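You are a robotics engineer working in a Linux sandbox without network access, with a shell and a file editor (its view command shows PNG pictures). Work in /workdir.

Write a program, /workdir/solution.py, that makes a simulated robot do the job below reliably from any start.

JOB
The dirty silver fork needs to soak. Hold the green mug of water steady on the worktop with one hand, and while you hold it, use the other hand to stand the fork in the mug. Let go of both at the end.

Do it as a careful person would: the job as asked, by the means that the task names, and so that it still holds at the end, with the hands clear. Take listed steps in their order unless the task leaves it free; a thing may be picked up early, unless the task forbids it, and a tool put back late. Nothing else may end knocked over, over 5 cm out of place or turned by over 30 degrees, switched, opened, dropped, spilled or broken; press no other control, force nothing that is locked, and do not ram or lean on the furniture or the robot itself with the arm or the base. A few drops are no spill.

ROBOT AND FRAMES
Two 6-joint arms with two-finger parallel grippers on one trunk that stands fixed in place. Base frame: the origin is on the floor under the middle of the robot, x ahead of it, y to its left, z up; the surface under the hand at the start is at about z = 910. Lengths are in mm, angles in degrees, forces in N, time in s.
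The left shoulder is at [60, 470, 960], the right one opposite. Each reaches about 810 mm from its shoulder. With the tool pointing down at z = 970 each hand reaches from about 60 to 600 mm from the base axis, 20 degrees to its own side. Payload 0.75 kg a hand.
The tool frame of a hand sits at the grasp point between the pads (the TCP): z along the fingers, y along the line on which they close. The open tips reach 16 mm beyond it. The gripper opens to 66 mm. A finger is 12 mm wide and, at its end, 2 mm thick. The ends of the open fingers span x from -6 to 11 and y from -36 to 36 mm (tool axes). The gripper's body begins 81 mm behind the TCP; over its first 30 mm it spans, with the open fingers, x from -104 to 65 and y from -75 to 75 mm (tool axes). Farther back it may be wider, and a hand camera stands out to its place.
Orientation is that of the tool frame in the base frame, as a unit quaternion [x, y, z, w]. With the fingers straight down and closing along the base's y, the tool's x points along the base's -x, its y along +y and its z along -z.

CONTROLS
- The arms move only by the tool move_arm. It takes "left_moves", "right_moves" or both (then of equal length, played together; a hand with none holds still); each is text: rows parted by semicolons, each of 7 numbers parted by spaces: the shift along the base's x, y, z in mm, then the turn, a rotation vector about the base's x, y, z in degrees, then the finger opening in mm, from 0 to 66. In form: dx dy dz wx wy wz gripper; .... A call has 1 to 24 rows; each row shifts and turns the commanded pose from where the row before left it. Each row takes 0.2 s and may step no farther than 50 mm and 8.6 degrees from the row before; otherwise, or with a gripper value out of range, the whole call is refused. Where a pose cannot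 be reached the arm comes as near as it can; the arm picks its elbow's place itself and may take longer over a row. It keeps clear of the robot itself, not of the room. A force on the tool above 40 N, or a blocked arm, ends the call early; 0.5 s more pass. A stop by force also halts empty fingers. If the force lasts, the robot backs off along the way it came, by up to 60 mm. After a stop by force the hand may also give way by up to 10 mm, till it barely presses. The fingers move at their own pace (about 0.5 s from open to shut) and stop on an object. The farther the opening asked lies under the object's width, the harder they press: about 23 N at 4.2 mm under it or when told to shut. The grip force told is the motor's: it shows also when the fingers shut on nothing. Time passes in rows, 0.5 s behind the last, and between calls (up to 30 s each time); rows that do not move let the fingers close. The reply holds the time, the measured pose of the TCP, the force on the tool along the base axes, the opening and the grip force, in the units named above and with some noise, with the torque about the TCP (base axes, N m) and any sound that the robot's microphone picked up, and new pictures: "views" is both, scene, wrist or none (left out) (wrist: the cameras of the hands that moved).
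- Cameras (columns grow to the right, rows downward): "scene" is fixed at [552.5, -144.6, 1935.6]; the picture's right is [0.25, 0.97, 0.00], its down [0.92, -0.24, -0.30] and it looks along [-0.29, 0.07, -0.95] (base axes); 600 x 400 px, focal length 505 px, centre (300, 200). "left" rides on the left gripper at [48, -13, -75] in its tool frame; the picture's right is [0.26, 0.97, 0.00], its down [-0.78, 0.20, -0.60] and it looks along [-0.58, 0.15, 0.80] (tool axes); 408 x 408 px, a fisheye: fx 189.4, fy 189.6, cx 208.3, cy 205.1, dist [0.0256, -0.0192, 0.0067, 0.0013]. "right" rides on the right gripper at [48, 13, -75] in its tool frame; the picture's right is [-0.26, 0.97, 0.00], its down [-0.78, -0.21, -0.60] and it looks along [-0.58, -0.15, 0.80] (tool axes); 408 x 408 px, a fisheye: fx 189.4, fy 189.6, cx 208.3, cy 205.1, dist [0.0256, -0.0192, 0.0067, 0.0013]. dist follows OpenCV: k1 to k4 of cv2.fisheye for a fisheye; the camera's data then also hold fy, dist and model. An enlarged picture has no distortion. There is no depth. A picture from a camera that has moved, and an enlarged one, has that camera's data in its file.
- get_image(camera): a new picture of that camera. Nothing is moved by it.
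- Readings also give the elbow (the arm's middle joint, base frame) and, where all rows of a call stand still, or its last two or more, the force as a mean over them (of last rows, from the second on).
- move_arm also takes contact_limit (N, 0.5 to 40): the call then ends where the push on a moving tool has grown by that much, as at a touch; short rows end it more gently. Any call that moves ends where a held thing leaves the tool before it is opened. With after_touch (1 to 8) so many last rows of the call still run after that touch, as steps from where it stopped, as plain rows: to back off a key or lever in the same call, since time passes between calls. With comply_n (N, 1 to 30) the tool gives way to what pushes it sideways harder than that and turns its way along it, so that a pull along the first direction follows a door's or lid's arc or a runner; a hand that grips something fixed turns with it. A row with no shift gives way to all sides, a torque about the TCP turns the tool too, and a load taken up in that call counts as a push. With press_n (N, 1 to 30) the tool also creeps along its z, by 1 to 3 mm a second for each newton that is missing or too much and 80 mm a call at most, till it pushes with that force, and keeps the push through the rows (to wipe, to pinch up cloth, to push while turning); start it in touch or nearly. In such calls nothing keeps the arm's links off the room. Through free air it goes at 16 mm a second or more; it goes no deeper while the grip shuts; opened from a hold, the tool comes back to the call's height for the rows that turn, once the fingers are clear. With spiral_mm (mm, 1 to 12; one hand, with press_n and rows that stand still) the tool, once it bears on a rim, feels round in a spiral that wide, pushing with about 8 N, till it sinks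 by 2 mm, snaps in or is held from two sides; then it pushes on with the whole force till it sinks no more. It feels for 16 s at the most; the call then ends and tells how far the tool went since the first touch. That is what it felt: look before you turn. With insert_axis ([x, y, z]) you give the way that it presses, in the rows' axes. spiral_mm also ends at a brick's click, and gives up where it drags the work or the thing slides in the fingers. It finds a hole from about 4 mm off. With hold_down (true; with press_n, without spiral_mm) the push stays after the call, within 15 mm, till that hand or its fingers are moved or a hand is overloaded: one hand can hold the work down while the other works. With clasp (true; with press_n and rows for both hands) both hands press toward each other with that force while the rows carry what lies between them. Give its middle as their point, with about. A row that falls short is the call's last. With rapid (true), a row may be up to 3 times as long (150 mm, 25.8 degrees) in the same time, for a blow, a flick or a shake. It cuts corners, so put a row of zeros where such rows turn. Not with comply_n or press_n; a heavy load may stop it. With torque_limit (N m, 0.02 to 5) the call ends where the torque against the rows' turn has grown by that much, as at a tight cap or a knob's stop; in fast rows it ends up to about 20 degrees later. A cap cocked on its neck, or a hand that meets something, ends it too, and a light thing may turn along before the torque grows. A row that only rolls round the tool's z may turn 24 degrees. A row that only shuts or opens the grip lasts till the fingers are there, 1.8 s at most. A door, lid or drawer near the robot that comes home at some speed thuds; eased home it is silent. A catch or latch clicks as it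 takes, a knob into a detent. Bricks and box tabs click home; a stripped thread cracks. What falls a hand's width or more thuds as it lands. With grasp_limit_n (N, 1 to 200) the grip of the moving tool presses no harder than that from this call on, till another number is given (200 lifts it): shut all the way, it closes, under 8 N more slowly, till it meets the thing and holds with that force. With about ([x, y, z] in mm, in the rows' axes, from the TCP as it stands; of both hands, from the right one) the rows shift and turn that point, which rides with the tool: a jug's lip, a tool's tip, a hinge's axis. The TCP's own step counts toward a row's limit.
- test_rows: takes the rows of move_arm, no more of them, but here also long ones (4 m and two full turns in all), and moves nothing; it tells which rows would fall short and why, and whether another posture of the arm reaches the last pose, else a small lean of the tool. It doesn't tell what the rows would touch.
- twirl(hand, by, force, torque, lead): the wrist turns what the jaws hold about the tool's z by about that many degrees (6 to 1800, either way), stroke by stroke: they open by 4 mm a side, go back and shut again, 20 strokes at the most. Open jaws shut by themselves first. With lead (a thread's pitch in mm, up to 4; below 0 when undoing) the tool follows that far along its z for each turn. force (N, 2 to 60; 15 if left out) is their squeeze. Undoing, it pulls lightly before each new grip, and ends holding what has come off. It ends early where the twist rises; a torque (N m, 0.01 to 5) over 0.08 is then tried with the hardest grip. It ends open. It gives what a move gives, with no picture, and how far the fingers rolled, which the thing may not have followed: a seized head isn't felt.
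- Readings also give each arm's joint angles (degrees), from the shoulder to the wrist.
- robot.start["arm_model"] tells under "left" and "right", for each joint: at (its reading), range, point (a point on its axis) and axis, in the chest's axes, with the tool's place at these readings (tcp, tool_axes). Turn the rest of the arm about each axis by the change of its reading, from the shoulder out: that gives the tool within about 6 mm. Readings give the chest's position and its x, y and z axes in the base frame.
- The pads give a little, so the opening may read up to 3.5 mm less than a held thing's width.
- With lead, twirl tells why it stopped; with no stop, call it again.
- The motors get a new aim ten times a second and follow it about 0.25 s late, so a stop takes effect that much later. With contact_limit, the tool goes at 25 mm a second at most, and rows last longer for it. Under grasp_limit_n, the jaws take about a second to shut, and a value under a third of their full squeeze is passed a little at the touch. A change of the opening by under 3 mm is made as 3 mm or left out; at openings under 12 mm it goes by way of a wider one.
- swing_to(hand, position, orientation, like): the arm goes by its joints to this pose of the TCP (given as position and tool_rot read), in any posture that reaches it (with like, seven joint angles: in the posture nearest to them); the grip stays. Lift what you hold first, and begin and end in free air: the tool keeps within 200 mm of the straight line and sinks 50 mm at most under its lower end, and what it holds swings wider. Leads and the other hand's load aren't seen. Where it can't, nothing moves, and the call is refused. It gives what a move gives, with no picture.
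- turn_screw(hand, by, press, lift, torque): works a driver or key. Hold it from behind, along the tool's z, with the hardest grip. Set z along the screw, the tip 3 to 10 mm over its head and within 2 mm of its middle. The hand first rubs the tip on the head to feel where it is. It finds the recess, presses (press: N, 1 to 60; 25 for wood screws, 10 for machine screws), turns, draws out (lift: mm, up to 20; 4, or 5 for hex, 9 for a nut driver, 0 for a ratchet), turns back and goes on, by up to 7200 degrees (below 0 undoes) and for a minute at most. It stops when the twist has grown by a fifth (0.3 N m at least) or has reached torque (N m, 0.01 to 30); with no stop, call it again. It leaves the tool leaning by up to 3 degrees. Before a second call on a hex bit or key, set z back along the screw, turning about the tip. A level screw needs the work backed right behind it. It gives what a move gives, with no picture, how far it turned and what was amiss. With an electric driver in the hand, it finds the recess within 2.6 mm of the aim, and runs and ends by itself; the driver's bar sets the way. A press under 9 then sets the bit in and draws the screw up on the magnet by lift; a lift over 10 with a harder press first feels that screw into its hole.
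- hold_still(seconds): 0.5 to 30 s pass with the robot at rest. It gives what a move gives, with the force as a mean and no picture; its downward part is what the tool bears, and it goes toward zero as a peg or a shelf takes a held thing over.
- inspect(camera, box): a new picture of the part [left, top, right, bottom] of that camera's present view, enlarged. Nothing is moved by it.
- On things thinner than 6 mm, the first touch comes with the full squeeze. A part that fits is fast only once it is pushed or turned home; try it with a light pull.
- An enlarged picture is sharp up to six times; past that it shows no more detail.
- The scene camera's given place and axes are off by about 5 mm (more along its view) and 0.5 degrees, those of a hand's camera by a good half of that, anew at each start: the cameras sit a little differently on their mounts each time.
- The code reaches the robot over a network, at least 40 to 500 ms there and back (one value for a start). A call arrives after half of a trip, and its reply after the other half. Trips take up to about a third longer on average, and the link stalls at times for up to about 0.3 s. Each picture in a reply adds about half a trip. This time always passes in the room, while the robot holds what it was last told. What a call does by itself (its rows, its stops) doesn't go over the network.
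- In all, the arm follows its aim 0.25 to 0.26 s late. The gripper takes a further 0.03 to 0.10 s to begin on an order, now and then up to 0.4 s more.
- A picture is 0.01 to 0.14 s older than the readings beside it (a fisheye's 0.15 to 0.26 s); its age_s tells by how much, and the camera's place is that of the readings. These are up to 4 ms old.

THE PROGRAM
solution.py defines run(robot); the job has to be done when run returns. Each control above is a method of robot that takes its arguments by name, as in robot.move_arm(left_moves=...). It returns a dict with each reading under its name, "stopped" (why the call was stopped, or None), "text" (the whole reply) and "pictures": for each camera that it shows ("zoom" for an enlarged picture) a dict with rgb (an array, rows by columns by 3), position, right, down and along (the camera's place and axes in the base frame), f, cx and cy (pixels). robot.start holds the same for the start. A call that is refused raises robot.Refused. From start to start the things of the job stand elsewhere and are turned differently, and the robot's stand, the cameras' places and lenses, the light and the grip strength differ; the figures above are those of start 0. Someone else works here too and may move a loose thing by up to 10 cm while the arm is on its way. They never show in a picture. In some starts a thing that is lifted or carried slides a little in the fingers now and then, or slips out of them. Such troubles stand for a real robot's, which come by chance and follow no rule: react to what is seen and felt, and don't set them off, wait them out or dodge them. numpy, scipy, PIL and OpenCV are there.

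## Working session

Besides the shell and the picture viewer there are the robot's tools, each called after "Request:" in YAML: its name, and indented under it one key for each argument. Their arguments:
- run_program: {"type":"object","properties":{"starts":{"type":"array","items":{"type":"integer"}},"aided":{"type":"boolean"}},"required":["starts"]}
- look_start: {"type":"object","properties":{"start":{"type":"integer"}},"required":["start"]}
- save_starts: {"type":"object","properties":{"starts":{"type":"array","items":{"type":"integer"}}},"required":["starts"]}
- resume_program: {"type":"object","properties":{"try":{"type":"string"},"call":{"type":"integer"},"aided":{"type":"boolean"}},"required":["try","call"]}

Start 0 reads:
clock: 0.0
left_position: [312.7, 278.6, 1157.4]
left_tool_rot: [0.0, 1.0, 0.003, -0.003]
left_force: [0.5, -1.0, 0.7]
left_ft_torque: [0.01, 0.05, 0.02]
left_width: 65.9
left_finger_force: 0.0
left_joint angles: [37.2, -4.9, 0.0, 76.8, 0.0, 108.6, 37.1]
left_elbow: [87.1, 450.0, 1263.8]
right_position: [300.5, -470.5, 1158.6]
right_tool_rot: [0.0, 1.0, -0.001, -0.003]
right_force: [-0.1, -0.2, -0.2]
right_ft_torque: [0.04, -0.05, 0.03]
right_width: 65.9
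right_finger_force: 0.1
right_joint angles: [0.0, -19.3, 0.0, 90.7, -0.1, 108.9, -0.1]
right_elbow: [16.9, -470.1, 1262.8]
chest position: [-0.1, 0.0, 960.2]
chest axes: [[1.0, 0.0, 0.0], [0.0, 1.0, 0.0], [0.0, 0.0, 1.0]]
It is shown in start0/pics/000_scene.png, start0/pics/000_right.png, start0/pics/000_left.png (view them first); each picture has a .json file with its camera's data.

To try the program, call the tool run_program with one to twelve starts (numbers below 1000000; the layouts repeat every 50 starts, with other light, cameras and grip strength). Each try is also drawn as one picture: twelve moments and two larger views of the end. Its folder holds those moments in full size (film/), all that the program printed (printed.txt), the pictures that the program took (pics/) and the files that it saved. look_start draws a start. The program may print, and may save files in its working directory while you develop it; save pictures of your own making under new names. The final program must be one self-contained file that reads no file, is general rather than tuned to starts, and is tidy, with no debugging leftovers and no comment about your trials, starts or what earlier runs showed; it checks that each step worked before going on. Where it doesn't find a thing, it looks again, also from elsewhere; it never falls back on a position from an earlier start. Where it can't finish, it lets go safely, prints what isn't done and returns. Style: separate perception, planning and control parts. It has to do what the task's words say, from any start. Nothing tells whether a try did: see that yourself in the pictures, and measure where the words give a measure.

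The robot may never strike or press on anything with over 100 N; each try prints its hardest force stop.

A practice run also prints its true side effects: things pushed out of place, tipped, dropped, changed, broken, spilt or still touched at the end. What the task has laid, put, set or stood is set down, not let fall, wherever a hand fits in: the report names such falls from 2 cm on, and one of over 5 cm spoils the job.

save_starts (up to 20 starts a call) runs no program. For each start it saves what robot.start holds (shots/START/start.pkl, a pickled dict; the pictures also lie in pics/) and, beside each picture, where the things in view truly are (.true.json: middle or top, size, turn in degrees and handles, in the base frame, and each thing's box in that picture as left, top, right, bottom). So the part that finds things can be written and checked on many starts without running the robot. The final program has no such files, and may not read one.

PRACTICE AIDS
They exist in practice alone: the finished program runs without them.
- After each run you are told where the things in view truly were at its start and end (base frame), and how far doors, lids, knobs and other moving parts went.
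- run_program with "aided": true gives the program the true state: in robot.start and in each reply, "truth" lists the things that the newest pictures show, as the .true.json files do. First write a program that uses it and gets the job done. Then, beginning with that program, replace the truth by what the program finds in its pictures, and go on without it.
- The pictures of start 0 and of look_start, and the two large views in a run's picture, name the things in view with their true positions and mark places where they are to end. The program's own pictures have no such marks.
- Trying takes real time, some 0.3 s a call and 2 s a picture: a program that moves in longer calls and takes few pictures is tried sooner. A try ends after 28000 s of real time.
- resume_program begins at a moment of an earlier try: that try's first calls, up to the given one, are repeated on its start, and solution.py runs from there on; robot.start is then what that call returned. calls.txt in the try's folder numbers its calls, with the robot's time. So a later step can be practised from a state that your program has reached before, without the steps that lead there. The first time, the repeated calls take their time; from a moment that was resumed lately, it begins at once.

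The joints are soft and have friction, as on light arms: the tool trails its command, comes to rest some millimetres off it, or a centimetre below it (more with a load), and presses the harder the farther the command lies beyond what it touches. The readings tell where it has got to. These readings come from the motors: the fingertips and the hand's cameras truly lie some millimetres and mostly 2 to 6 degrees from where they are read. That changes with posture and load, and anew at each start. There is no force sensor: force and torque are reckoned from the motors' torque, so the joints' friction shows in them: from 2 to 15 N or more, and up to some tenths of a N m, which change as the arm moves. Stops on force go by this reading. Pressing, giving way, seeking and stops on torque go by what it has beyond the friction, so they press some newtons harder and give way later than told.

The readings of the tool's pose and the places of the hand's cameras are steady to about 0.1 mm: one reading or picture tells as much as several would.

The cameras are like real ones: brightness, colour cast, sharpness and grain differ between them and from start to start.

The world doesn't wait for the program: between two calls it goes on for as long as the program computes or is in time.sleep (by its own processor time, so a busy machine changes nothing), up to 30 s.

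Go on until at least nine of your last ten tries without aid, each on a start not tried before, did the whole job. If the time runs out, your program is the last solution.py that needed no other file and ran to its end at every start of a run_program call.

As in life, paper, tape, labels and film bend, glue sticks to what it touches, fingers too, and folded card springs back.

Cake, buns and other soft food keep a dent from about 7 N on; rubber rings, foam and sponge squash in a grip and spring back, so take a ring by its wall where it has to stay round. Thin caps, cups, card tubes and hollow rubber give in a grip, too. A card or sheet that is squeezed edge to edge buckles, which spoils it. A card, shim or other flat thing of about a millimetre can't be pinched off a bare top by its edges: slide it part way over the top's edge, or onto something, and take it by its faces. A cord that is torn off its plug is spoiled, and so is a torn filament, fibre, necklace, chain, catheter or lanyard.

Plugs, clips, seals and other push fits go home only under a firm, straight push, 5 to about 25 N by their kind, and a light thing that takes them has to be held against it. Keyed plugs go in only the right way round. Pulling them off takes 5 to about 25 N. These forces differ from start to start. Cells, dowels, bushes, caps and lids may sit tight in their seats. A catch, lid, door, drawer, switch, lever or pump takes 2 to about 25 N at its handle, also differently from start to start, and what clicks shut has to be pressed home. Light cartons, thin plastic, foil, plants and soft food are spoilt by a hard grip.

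```bash
cd /workdir; ls -laR . | head -60; cat start0/pics/*.json; nproc; free -g; python3 -V; pip list 2>/dev/null
```

```text
.:
total 16
drwxr-xr-x  4 agent agent 4096 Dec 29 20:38 .
drwxr-xr-x 22 root  root  4096 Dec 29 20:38 ..
drwxr-xr-x  2 agent agent 4096 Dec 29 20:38 pics
drwxr-xr-x  3 agent agent 4096 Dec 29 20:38 start0

./pics:
total 8
drwxr-xr-x 2 agent agent 4096 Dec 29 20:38 .
drwxr-xr-x 4 agent agent 4096 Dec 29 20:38 ..

./start0:
total 12
drwxr-xr-x 3 agent agent 4096 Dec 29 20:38 .
drwxr-xr-x 4 agent agent 4096 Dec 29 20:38 ..
drwxr-xr-x 2 agent agent 4096 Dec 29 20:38 pics

./start0/pics:
total 832
drwxr-xr-x 2 agent agent   4096 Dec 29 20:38 .
drwxr-xr-x 3 agent agent   4096 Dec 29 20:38 ..
-rw-r--r-- 1 agent agent    271 Jan  1  1970 000_left.json
-rw-r--r-- 1 agent agent 254895 Jan  1  1970 000_left.png
-rw-r--r-- 1 agent agent    275 Jan  1  1970 000_right.json
-rw-r--r-- 1 agent agent 223289 Jan  1  1970 000_right.png
-rw-r--r-- 1 agent agent    194 Jan  1  1970 000_scene.json
-rw-r--r-- 1 agent agent 345873 Jan  1  1970 000_scene.png
{"position": [265.6, 265.2, 1233.4], "right": [-0.2562, 0.9666, 0.0075], "down": [0.7793, 0.2019, 0.5932], "along": [0.5719, 0.1578, -0.805], "f": 189.4, "cx": 208.3, "cy": 205.1, "fy": 189.6, "dist": [0.0256, -0.0192, 0.0067, 0.0013], "model": "fisheye", "age_s": 0.199}{"position": [252.8, -457.9, 1232.9], "right": [0.2542, 0.9672, -0.0025], "down": [0.7794, -0.2034, 0.5927], "along": [0.5726, -0.1526, -0.8055], "f": 189.4, "cx": 208.3, "cy": 205.1, "fy": 189.6, "dist": [0.0256, -0.0192, 0.0067, 0.0013], "model": "fisheye", "age_s": 0.164}{"position": [552.5, -144.6, 1935.6], "right": [0.2471, 0.969, 0.0], "down": [0.9244, -0.2357, -0.2998], "along": [-0.2905, 0.0741, -0.954], "f": 504.6, "cx": 300.0, "cy": 200.0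, "age_s": 0.041}2
               total        used        free      shared  buff/cache   available
Mem:               3           0           3           0           0           3
Swap:              0           0           0
Python 3.13.15
```

View /workdir/start0/pics/000_scene.png

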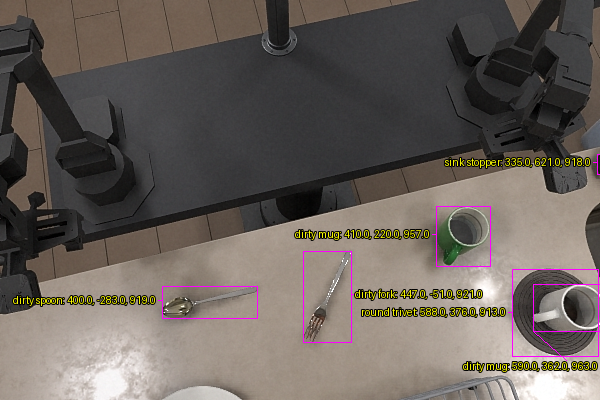

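View /workdir/start0/pics/000_right.png

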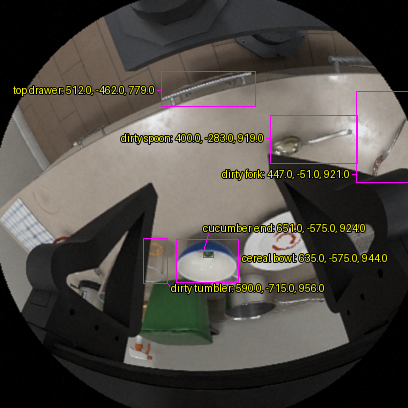

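View /workdir/start0/pics/000_left.png

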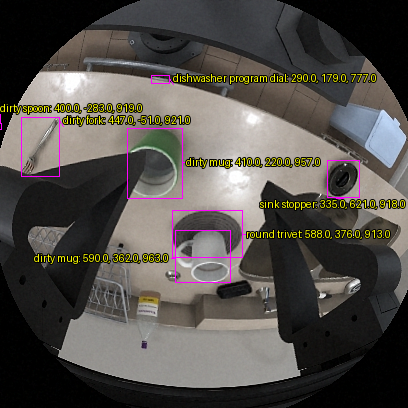

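Request:
save_starts:
  starts: [0,1,2,3,4,5,6,7,8,9,10,11,12,13,14,15,16,17,18,19]

```text
shots/0: start.pkl, pics/000_scene.true.json, pics/000_right.true.json, pics/000_left.true.json
shots/1: start.pkl, pics/000_scene.true.json, pics/000_right.true.json, pics/000_left.true.json
shots/2: start.pkl, pics/000_scene.true.json, pics/000_right.true.json, pics/000_left.true.json
shots/3: start.pkl, pics/000_scene.true.json, pics/000_right.true.json, pics/000_left.true.json
shots/4: start.pkl, pics/000_scene.true.json, pics/000_right.true.json, pics/000_left.true.json
shots/5: start.pkl, pics/000_scene.true.json, pics/000_right.true.json, pics/000_left.true.json
shots/6: start.pkl, pics/000_scene.true.json, pics/000_right.true.json, pics/000_left.true.json
shots/7: start.pkl, pics/000_scene.true.json, pics/000_right.true.json, pics/000_left.true.json
shots/8: start.pkl, pics/000_scene.true.json, pics/000_right.true.json, pics/000_left.true.json
shots/9: start.pkl, pics/000_scene.true.json, pics/000_right.true.json, pics/000_left.true.json
shots/10: start.pkl, pics/000_scene.true.json, pics/000_right.true.json, pics/000_left.true.json
shots/11: start.pkl, pics/000_scene.true.json, pics/000_right.true.json, pics/000_left.true.json
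shots/12: start.pkl, pics/000_scene.true.json, pics/000_right.true.json, pics/000_left.true.json
shots/13: start.pkl, pics/000_scene.true.json, pics/000_right.true.json, pics/000_left.true.json
shots/14: start.pkl, pics/000_scene.true.json, pics/000_right.true.json, pics/000_left.true.json
shots/15: start.pkl, pics/000_scene.true.json, pics/000_right.true.json, pics/000_left.true.json
shots/16: start.pkl, pics/000_scene.true.json, pics/000_right.true.json, pics/000_left.true.json
shots/17: start.pkl, pics/000_scene.true.json, pics/000_right.true.json, pics/000_left.true.json
shots/18: start.pkl, pics/000_scene.true.json, pics/000_right.true.json, pics/000_left.true.json
shots/19: start.pkl, pics/000_scene.true.json, pics/000_right.true.json, pics/000_left.true.json
```

```bash
cd /workdir; ls -R shots | head -40; python3 -c "
import numpy, scipy, cv2, PIL; print(numpy.__version__, scipy.__version__, cv2.__version__, PIL.__version__)
import importlib
for m in ['matplotlib','sklearn','torch','skimage','mujoco']:
    try: importlib.import_module(m); print(m,'ok')
    except Exception as e: print(m,'no')
"
```

```text
shots:
0
1
10
11
12
13
14
15
16
17
18
19
2
3
4
5
6
7
8
9

shots/0:
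pics
start.pkl

shots/0/pics:
000_left.json
000_left.png
000_left.true.json
000_right.json
000_right.png
000_right.true.json
000_scene.json
000_scene.png
000_scene.true.json

shots/1:
pics
start.pkl
2.3.5 1.16.1 4.12.0 12.3.0
matplotlib no
sklearn no
torch no
skimage no
mujoco ok
```

```bash
cd /workdir; cat shots/0/pics/000_scene.true.json; echo; python3 -c "
import pickle,numpy as np
s=pickle.load(open('shots/0/start.pkl','rb'))
for k,v in s.items():
    if k=='pictures':
        for c,p in v.items(): print(c,{a:(b if a!='rgb' else b.shape) for a,b in p.items()})
    else: print(k,repr(v))
"
mkdir -p tools view; cat > tools/mont.py <<'E'
import sys,cv2,numpy as np
def mont(ims,cols,labels=None):
    h=max(i.shape[0] for i in ims);w=max(i.shape[1] for i in ims)
    rows=(len(ims)+cols-1)//cols
    M=np.zeros((rows*h,cols*w,3),np.uint8)
    for k,i in enumerate(ims):
        i=i.copy()
        if labels: cv2.putText(i,str(labels[k]),(5,18),0,0.6,(0,255,255),2)
        M[k//cols*h:k//cols*h+i.shape[0],k%cols*w:k%cols*w+i.shape[1]]=i
    return M
if __name__=='__main__':
    out=sys.argv[1];cols=int(sys.argv[2]);fs=sys.argv[3:]
    cv2.imwrite(out,mont([cv2.imread(f) for f in fs],cols,[f[-28:] for f in fs]))
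E
python3 tools/mont.py view/a.png 3 $(for i in 0 1 2 3 4 5 6 7 8; do echo shots/$i/pics/000_scene.png; done)
python3 tools/mont.py view/b.png 3 $(for i in 9 10 11 12 13 14 15 16 17 18 19; do echo shots/$i/pics/000_scene.png; done)
```

```text
{"time_s": 0.0, "things": [{"name": "dirty mug", "centre": [410.0, 220.0, 957.0], "size": [116.0, 78.0, 95.0], "yaw": -43.0, "tilt": 0, "foot_top_z": [910.0, 1005.0], "handles": [[449.0, 183.0, 965.0]], "box": [436, 206, 490, 266]}, {"name": "dirty fork", "centre": [447.0, -51.0, 921.0], "size": [195.0, 25.0, 22.0], "yaw": -40.0, "tilt": 0, "foot_top_z": [910.0, 932.0], "handles": [[426.0, -33.0, 917.0]], "box": [303, 251, 351, 342]}, {"name": "dirty spoon", "centre": [400.0, -283.0, 919.0], "size": [189.0, 39.0, 18.0], "yaw": -90.0, "tilt": 0, "foot_top_z": [910.0, 928.0], "handles": [[400.0, -257.0, 918.0]], "box": [162, 286, 257, 318]}, {"name": "dirty mug", "centre": [590.0, 362.0, 963.0], "size": [116.0, 78.0, 95.0], "yaw": -90.0, "tilt": 0, "foot_top_z": [916.0, 1011.0], "handles": [[590.0, 308.0, 971.0]], "box": [533, 284, 600, 331]}, {"name": "round trivet", "centre": [588.0, 376.0, 913.0], "size": [170.0, 170.0, 6.0], "yaw": -90.0, "tilt": 0, "foot_top_z": [910.0, 916.0], "box": [512, 269, 598, 356]}, {"name": "dishwasher program dial", "centre": [290.0, 179.0, 777.0], "handles": [[287.0, 179.0, 777.0]], "moves": "turns", "axis": [1.0, 0.0, 0.0], "pivot": [301.0, 179.0, 777.0], "now": 0.0, "shut_open": [0.0, 240.0]}, {"name": "cereal bowl", "centre": [635.0, -575.0, 944.0], "size": [150.0, 148.0, 68.0], "yaw": -90.0, "tilt": 0, "foot_top_z": [910.0, 978.0]}, {"name": "sink stopper", "centre": [335.0, 621.0, 918.0], "size": [89.0, 89.0, 17.0], "yaw": -105.0, "tilt": 0, "foot_top_z": [910.0, 927.0], "box": [597, 154, 600, 174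]}, {"name": "top drawer", "centre": [512.0, -462.0, 779.0], "handles": [[267.0, -462.0, 797.0]], "moves": "slides", "axis": [-1.0, 0.0, 0.0], "now": 0.0, "shut_open": [0.0, 475.0]}, {"name": "cucumber end", "centre": [651.0, -575.0, 924.0], "size": [29.0, 29.0, 12.0], "yaw": -90.0, "tilt": 0, "foot_top_z": [918.0, 930.0]}, {"name": "dirty tumbler", "centre": [590.0, -715.0, 956.0], "size": [80.0, 78.0, 92.0], "yaw": -90.0, "tilt": 0, "foot_top_z": [910.0, 1002.0]}]}
stopped None
text 'clock: 0.0\nleft_position: [312.7, 278.6, 1157.4]\nleft_tool_rot: [0.0, 1.0, 0.003, -0.003]\nleft_force: [0.5, -1.0, 0.7]\nleft_ft_torque: [0.01, 0.05, 0.02]\nleft_width: 65.9\nleft_finger_force: 0.0\nleft_joint angles: [37.2, -4.9, 0.0, 76.8, 0.0, 108.6, 37.1]\nleft_elbow: [87.1, 450.0, 1263.8]\nright_position: [300.5, -470.5, 1158.6]\nright_tool_rot: [0.0, 1.0, -0.001, -0.003]\nright_force: [-0.1, -0.2, -0.2]\nright_ft_torque: [0.04, -0.05, 0.03]\nright_width: 65.9\nright_finger_force: 0.1\nright_joint angles: [0.0, -19.3, 0.0, 90.7, -0.1, 108.9, -0.1]\nright_elbow: [16.9, -470.1, 1262.8]\nchest position: [-0.1, 0.0, 960.2]\nchest axes: [[1.0, 0.0, 0.0], [0.0, 1.0, 0.0], [0.0, 0.0, 1.0]]'
clock 0.0
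left_position [312.7, 278.6, 1157.4]
left_tool_rot [0.0, 1.0, 0.003, -0.003]
left_force [0.5, -1.0, 0.7]
left_ft_torque [0.01, 0.05, 0.02]
left_width 65.9
left_finger_force 0.0
left_joint angles [37.2, -4.9, 0.0, 76.8, 0.0, 108.6, 37.1]
left_elbow [87.1, 450.0, 1263.8]
right_position [300.5, -470.5, 1158.6]
right_tool_rot [0.0, 1.0, -0.001, -0.003]
right_force [-0.1, -0.2, -0.2]
right_ft_torque [0.04, -0.05, 0.03]
right_width 65.9
right_finger_force 0.1
right_joint angles [0.0, -19.3, 0.0, 90.7, -0.1, 108.9, -0.1]
right_elbow [16.9, -470.1, 1262.8]
chest position [-0.1, 0.0, 960.2]
chest axes [[1.0, 0.0, 0.0], [0.0, 1.0, 0.0], [0.0, 0.0, 1.0]]
scene {'position': array([ 552.5, -144.6, 1935.6]), 'right': array([0.2471, 0.969 , 0.    ]), 'down': array([ 0.9244, -0.2357, -0.2998]), 'along': array([-0.2905,  0.0741, -0.954 ]), 'f': 504.6, 'cx': 300.0, 'cy': 200.0, 'age_s': 0.041, 'rgb': (400, 600, 3)}
right {'position': array([ 252.8, -457.9, 1232.9]), 'right': array([ 0.2542,  0.9672, -0.0025]), 'down': array([ 0.7794, -0.2034,  0.5927]), 'along': array([ 0.5726, -0.1526, -0.8055]), 'f': 189.4, 'cx': 208.3, 'cy': 205.1, 'fy': 189.6, 'dist': array([ 0.0256, -0.0192,  0.0067,  0.0013]), 'model': 'fisheye', 'age_s': 0.164, 'rgb': (408, 408, 3)}
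left {'position': array([ 265.6,  265.2, 1233.4]), 'right': array([-0.2562,  0.9666,  0.0075]), 'down': array([0.7793, 0.2019, 0.5932]), 'along': array([ 0.5719,  0.1578, -0.805 ]), 'f': 189.4, 'cx': 208.3, 'cy': 205.1, 'fy': 189.6, 'dist': array([ 0.0256, -0.0192,  0.0067,  0.0013]), 'model': 'fisheye', 'age_s': 0.199, 'rgb': (408, 408, 3)}
arm_model {'left': {'at': [37.16, -4.93, 0.0, 76.85, -0.03, 108.59, 37.06], 'range': [[-175.0, 175.0], [-104.0, 70.0], [0.0, 0.0], [2.0, 178.0], [-175.0, 175.0], [-105.0, 126.0], [-175.0, 175.0]], 'point': [[60.0, 470.0, -48.0], [60.0, 470.0, 0.0], [60.0, 470.0, 0.0], [86.7, 449.7, 304.0], [238.2, 334.9, 366.1], [314.0, 277.5, 397.1], [313.3, 278.1, 292.4]], 'axis': [[0.0, 0.0, -1.0], [0.604, 0.797, 0.0], [0.0, 0.0, 0.0], [0.604, 0.797, 0.0], [-0.7576, 0.5742, -0.3104], [0.6039, 0.7971, 0.0004], [0.0068, -0.0057, 1.0]], 'slides': [False, False, False, False, False, False, False], 'tcp': [312.7, 278.6, 197.4], 'tool_axes': [[-1.0, 0.0007, 0.006], [0.0007, 1.0, 0.0057], [-0.006, 0.0057, -1.0]]}, 'right': {'at': [-0.02, -19.26, 0.0, 90.72, -0.09, 108.91, -0.14], 'range': [[-175.0, 175.0], [-104.0, 70.0], [0.0, 0.0], [2.0, 178.0], [-175.0, 175.0], [-105.0, 126.0], [-175.0, 175.0]], 'point': [[60.0, -470.0, -48.1], [60.0, -470.0, 0.0], [60.0, -470.0, 0.0], [17.2, -470.0, 302.8], [206.9, -470.1, 366.5], [301.7, -470.1, 398.3], [301.0, -470.3, 293.5]], 'axis': [[0.0, 0.0, 1.0], [0.0004, 1.0, 0.0], [0.0, 0.0, 0.0], [0.0004, 1.0, 0.0], [0.9481, -0.0004, 0.3181], [0.0009, 1.0, -0.0015], [-0.0064, -0.0015, -1.0]], 'slides': [False, False, False, False, False, False, False], 'tcp': [300.5, -470.4, 198.5], 'tool_axes': [[-1.0, -0.0007, 0.0056], [-0.0007, 1.0, -0.0015], [-0.0056, -0.0015, -1.0]]}}
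```

View /workdir/view/a.png

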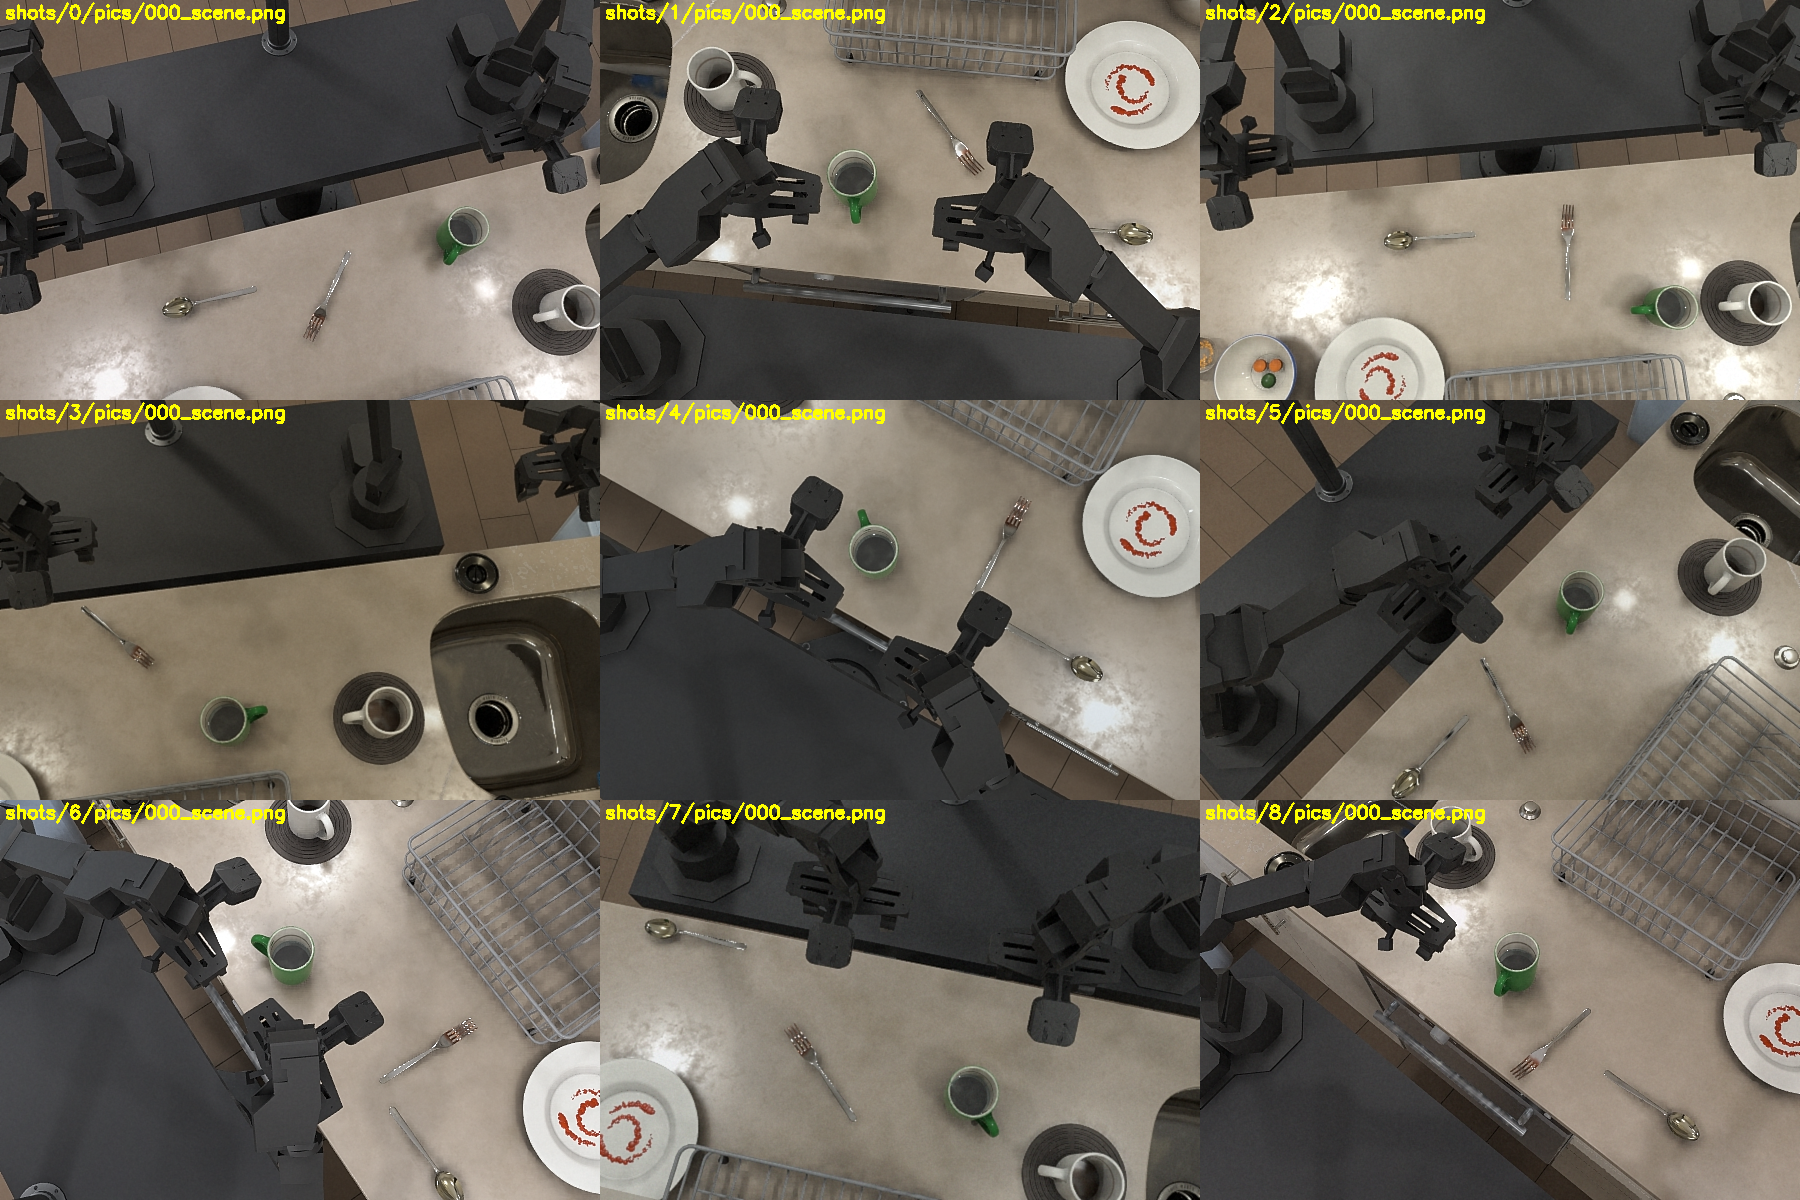

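View /workdir/view/b.png

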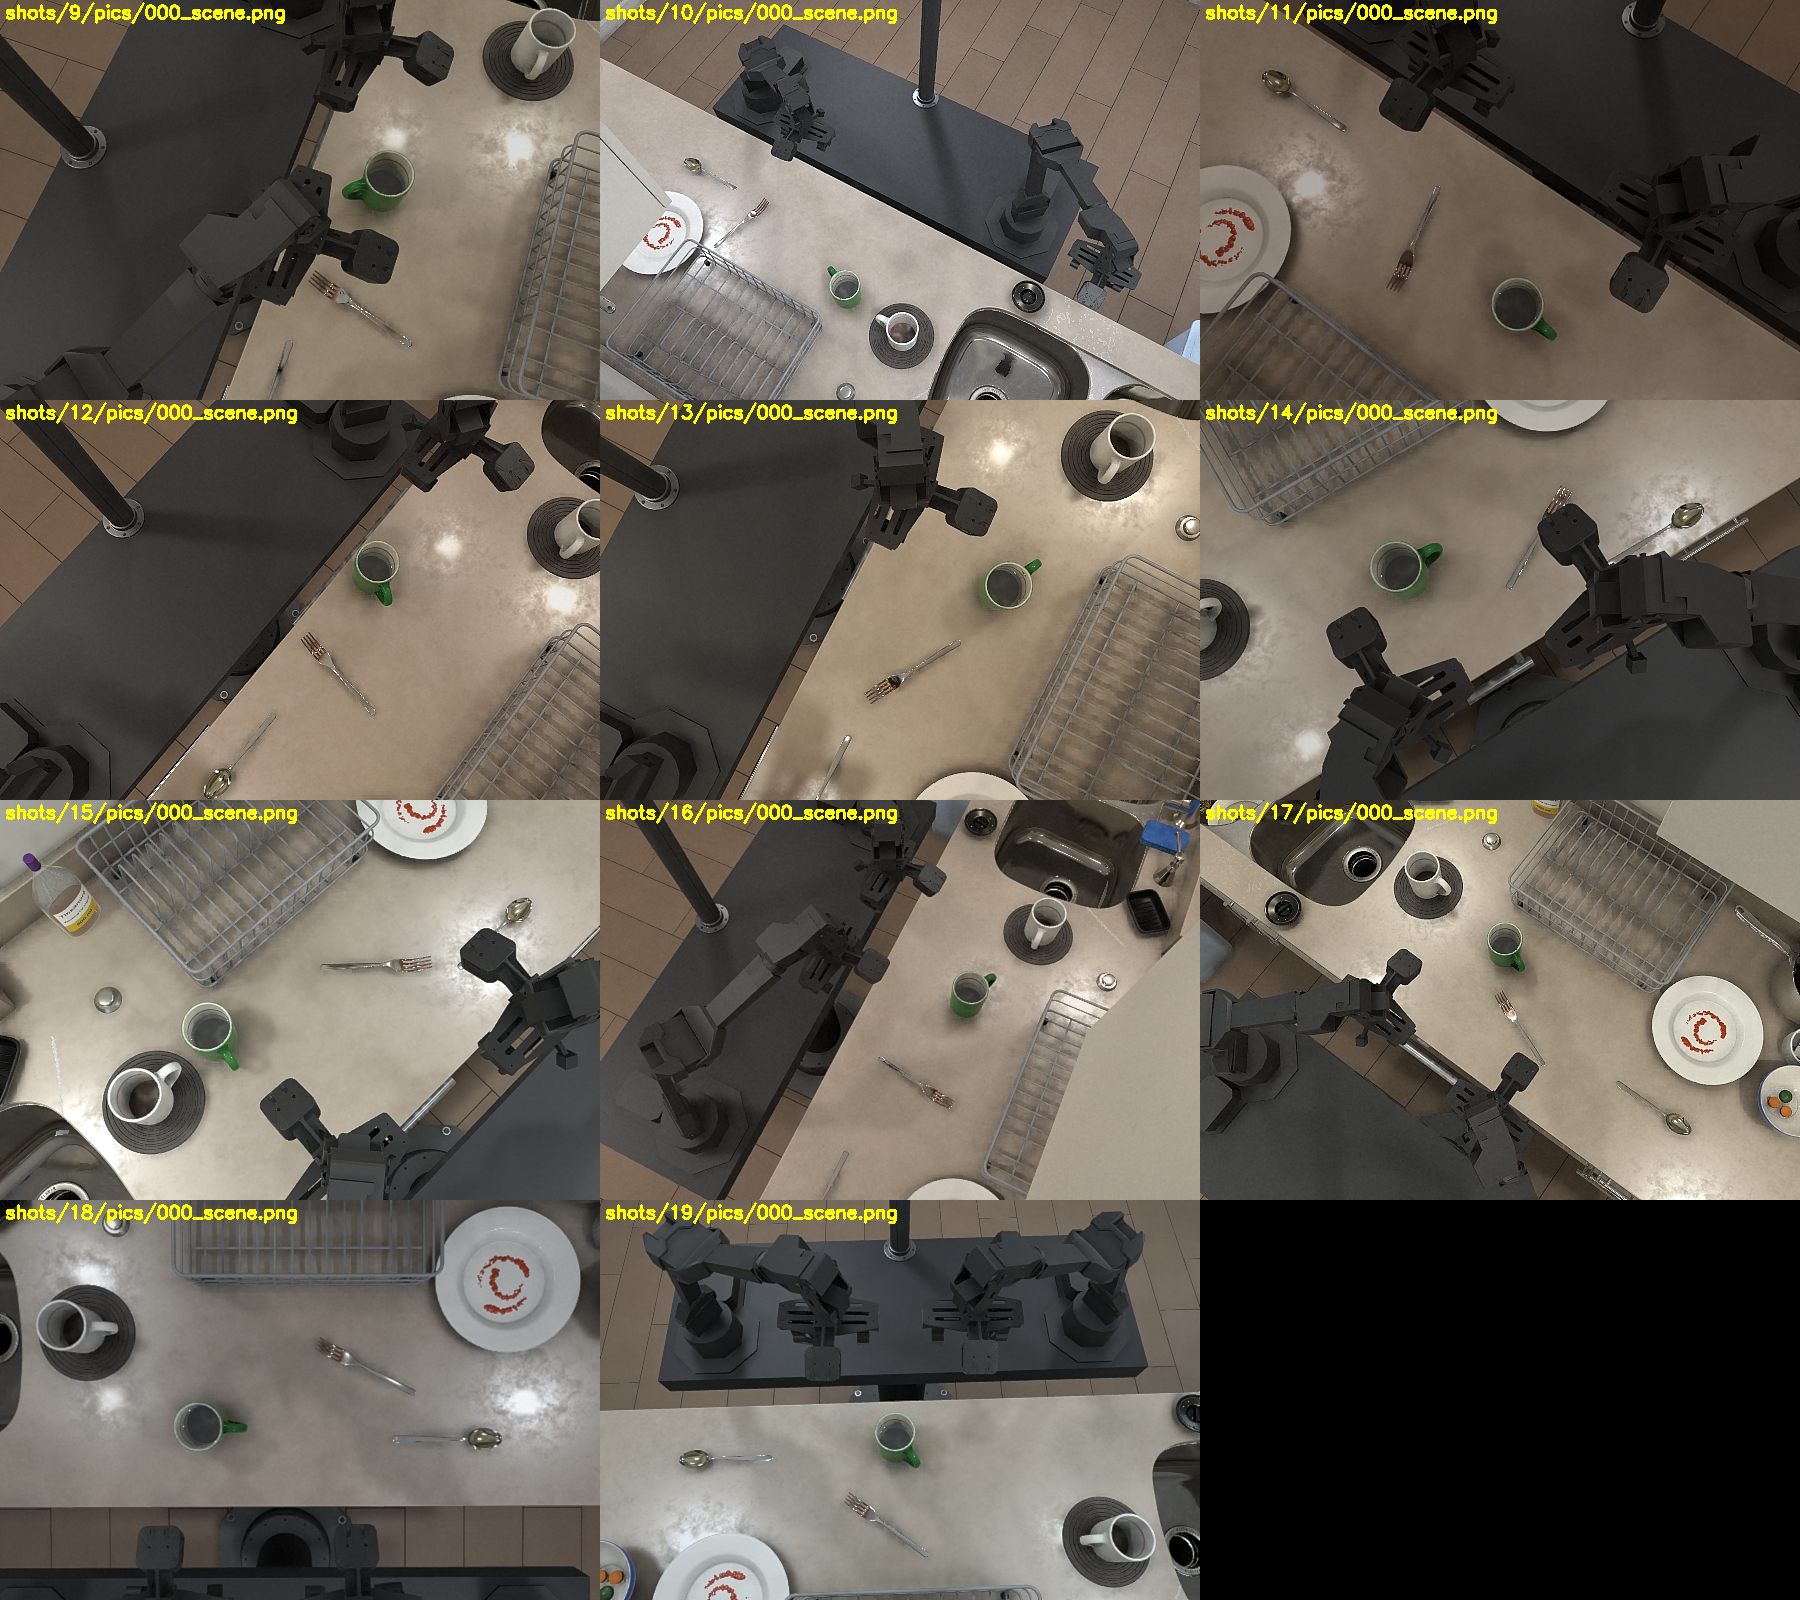

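Request:
save_starts:
  starts: [20,21,22,23,24,25,26,27,28,29,30,31,32,33,34,35,36,37,38,39]

```text
shots/20: start.pkl, pics/000_scene.true.json, pics/000_right.true.json, pics/000_left.true.json
shots/21: start.pkl, pics/000_scene.true.json, pics/000_right.true.json, pics/000_left.true.json
shots/22: start.pkl, pics/000_scene.true.json, pics/000_right.true.json, pics/000_left.true.json
shots/23: start.pkl, pics/000_scene.true.json, pics/000_right.true.json, pics/000_left.true.json
shots/24: start.pkl, pics/000_scene.true.json, pics/000_right.true.json, pics/000_left.true.json
shots/25: start.pkl, pics/000_scene.true.json, pics/000_right.true.json, pics/000_left.true.json
shots/26: start.pkl, pics/000_scene.true.json, pics/000_right.true.json, pics/000_left.true.json
shots/27: start.pkl, pics/000_scene.true.json, pics/000_right.true.json, pics/000_left.true.json
shots/28: start.pkl, pics/000_scene.true.json, pics/000_right.true.json, pics/000_left.true.json
shots/29: start.pkl, pics/000_scene.true.json, pics/000_right.true.json, pics/000_left.true.json
shots/30: start.pkl, pics/000_scene.true.json, pics/000_right.true.json, pics/000_left.true.json
shots/31: start.pkl, pics/000_scene.true.json, pics/000_right.true.json, pics/000_left.true.json
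shots/32: start.pkl, pics/000_scene.true.json, pics/000_right.true.json, pics/000_left.true.json
shots/33: start.pkl, pics/000_scene.true.json, pics/000_right.true.json, pics/000_left.true.json
shots/34: start.pkl, pics/000_scene.true.json, pics/000_right.true.json, pics/000_left.true.json
shots/35: start.pkl, pics/000_scene.true.json, pics/000_right.true.json, pics/000_left.true.json
shots/36: start.pkl, pics/000_scene.true.json, pics/000_right.true.json, pics/000_left.true.json
shots/37: start.pkl, pics/000_scene.true.json, pics/000_right.true.json, pics/000_left.true.json
shots/38: start.pkl, pics/000_scene.true.json, pics/000_right.true.json, pics/000_left.true.json
shots/39: start.pkl, pics/000_scene.true.json, pics/000_right.true.json, pics/000_left.true.json
```

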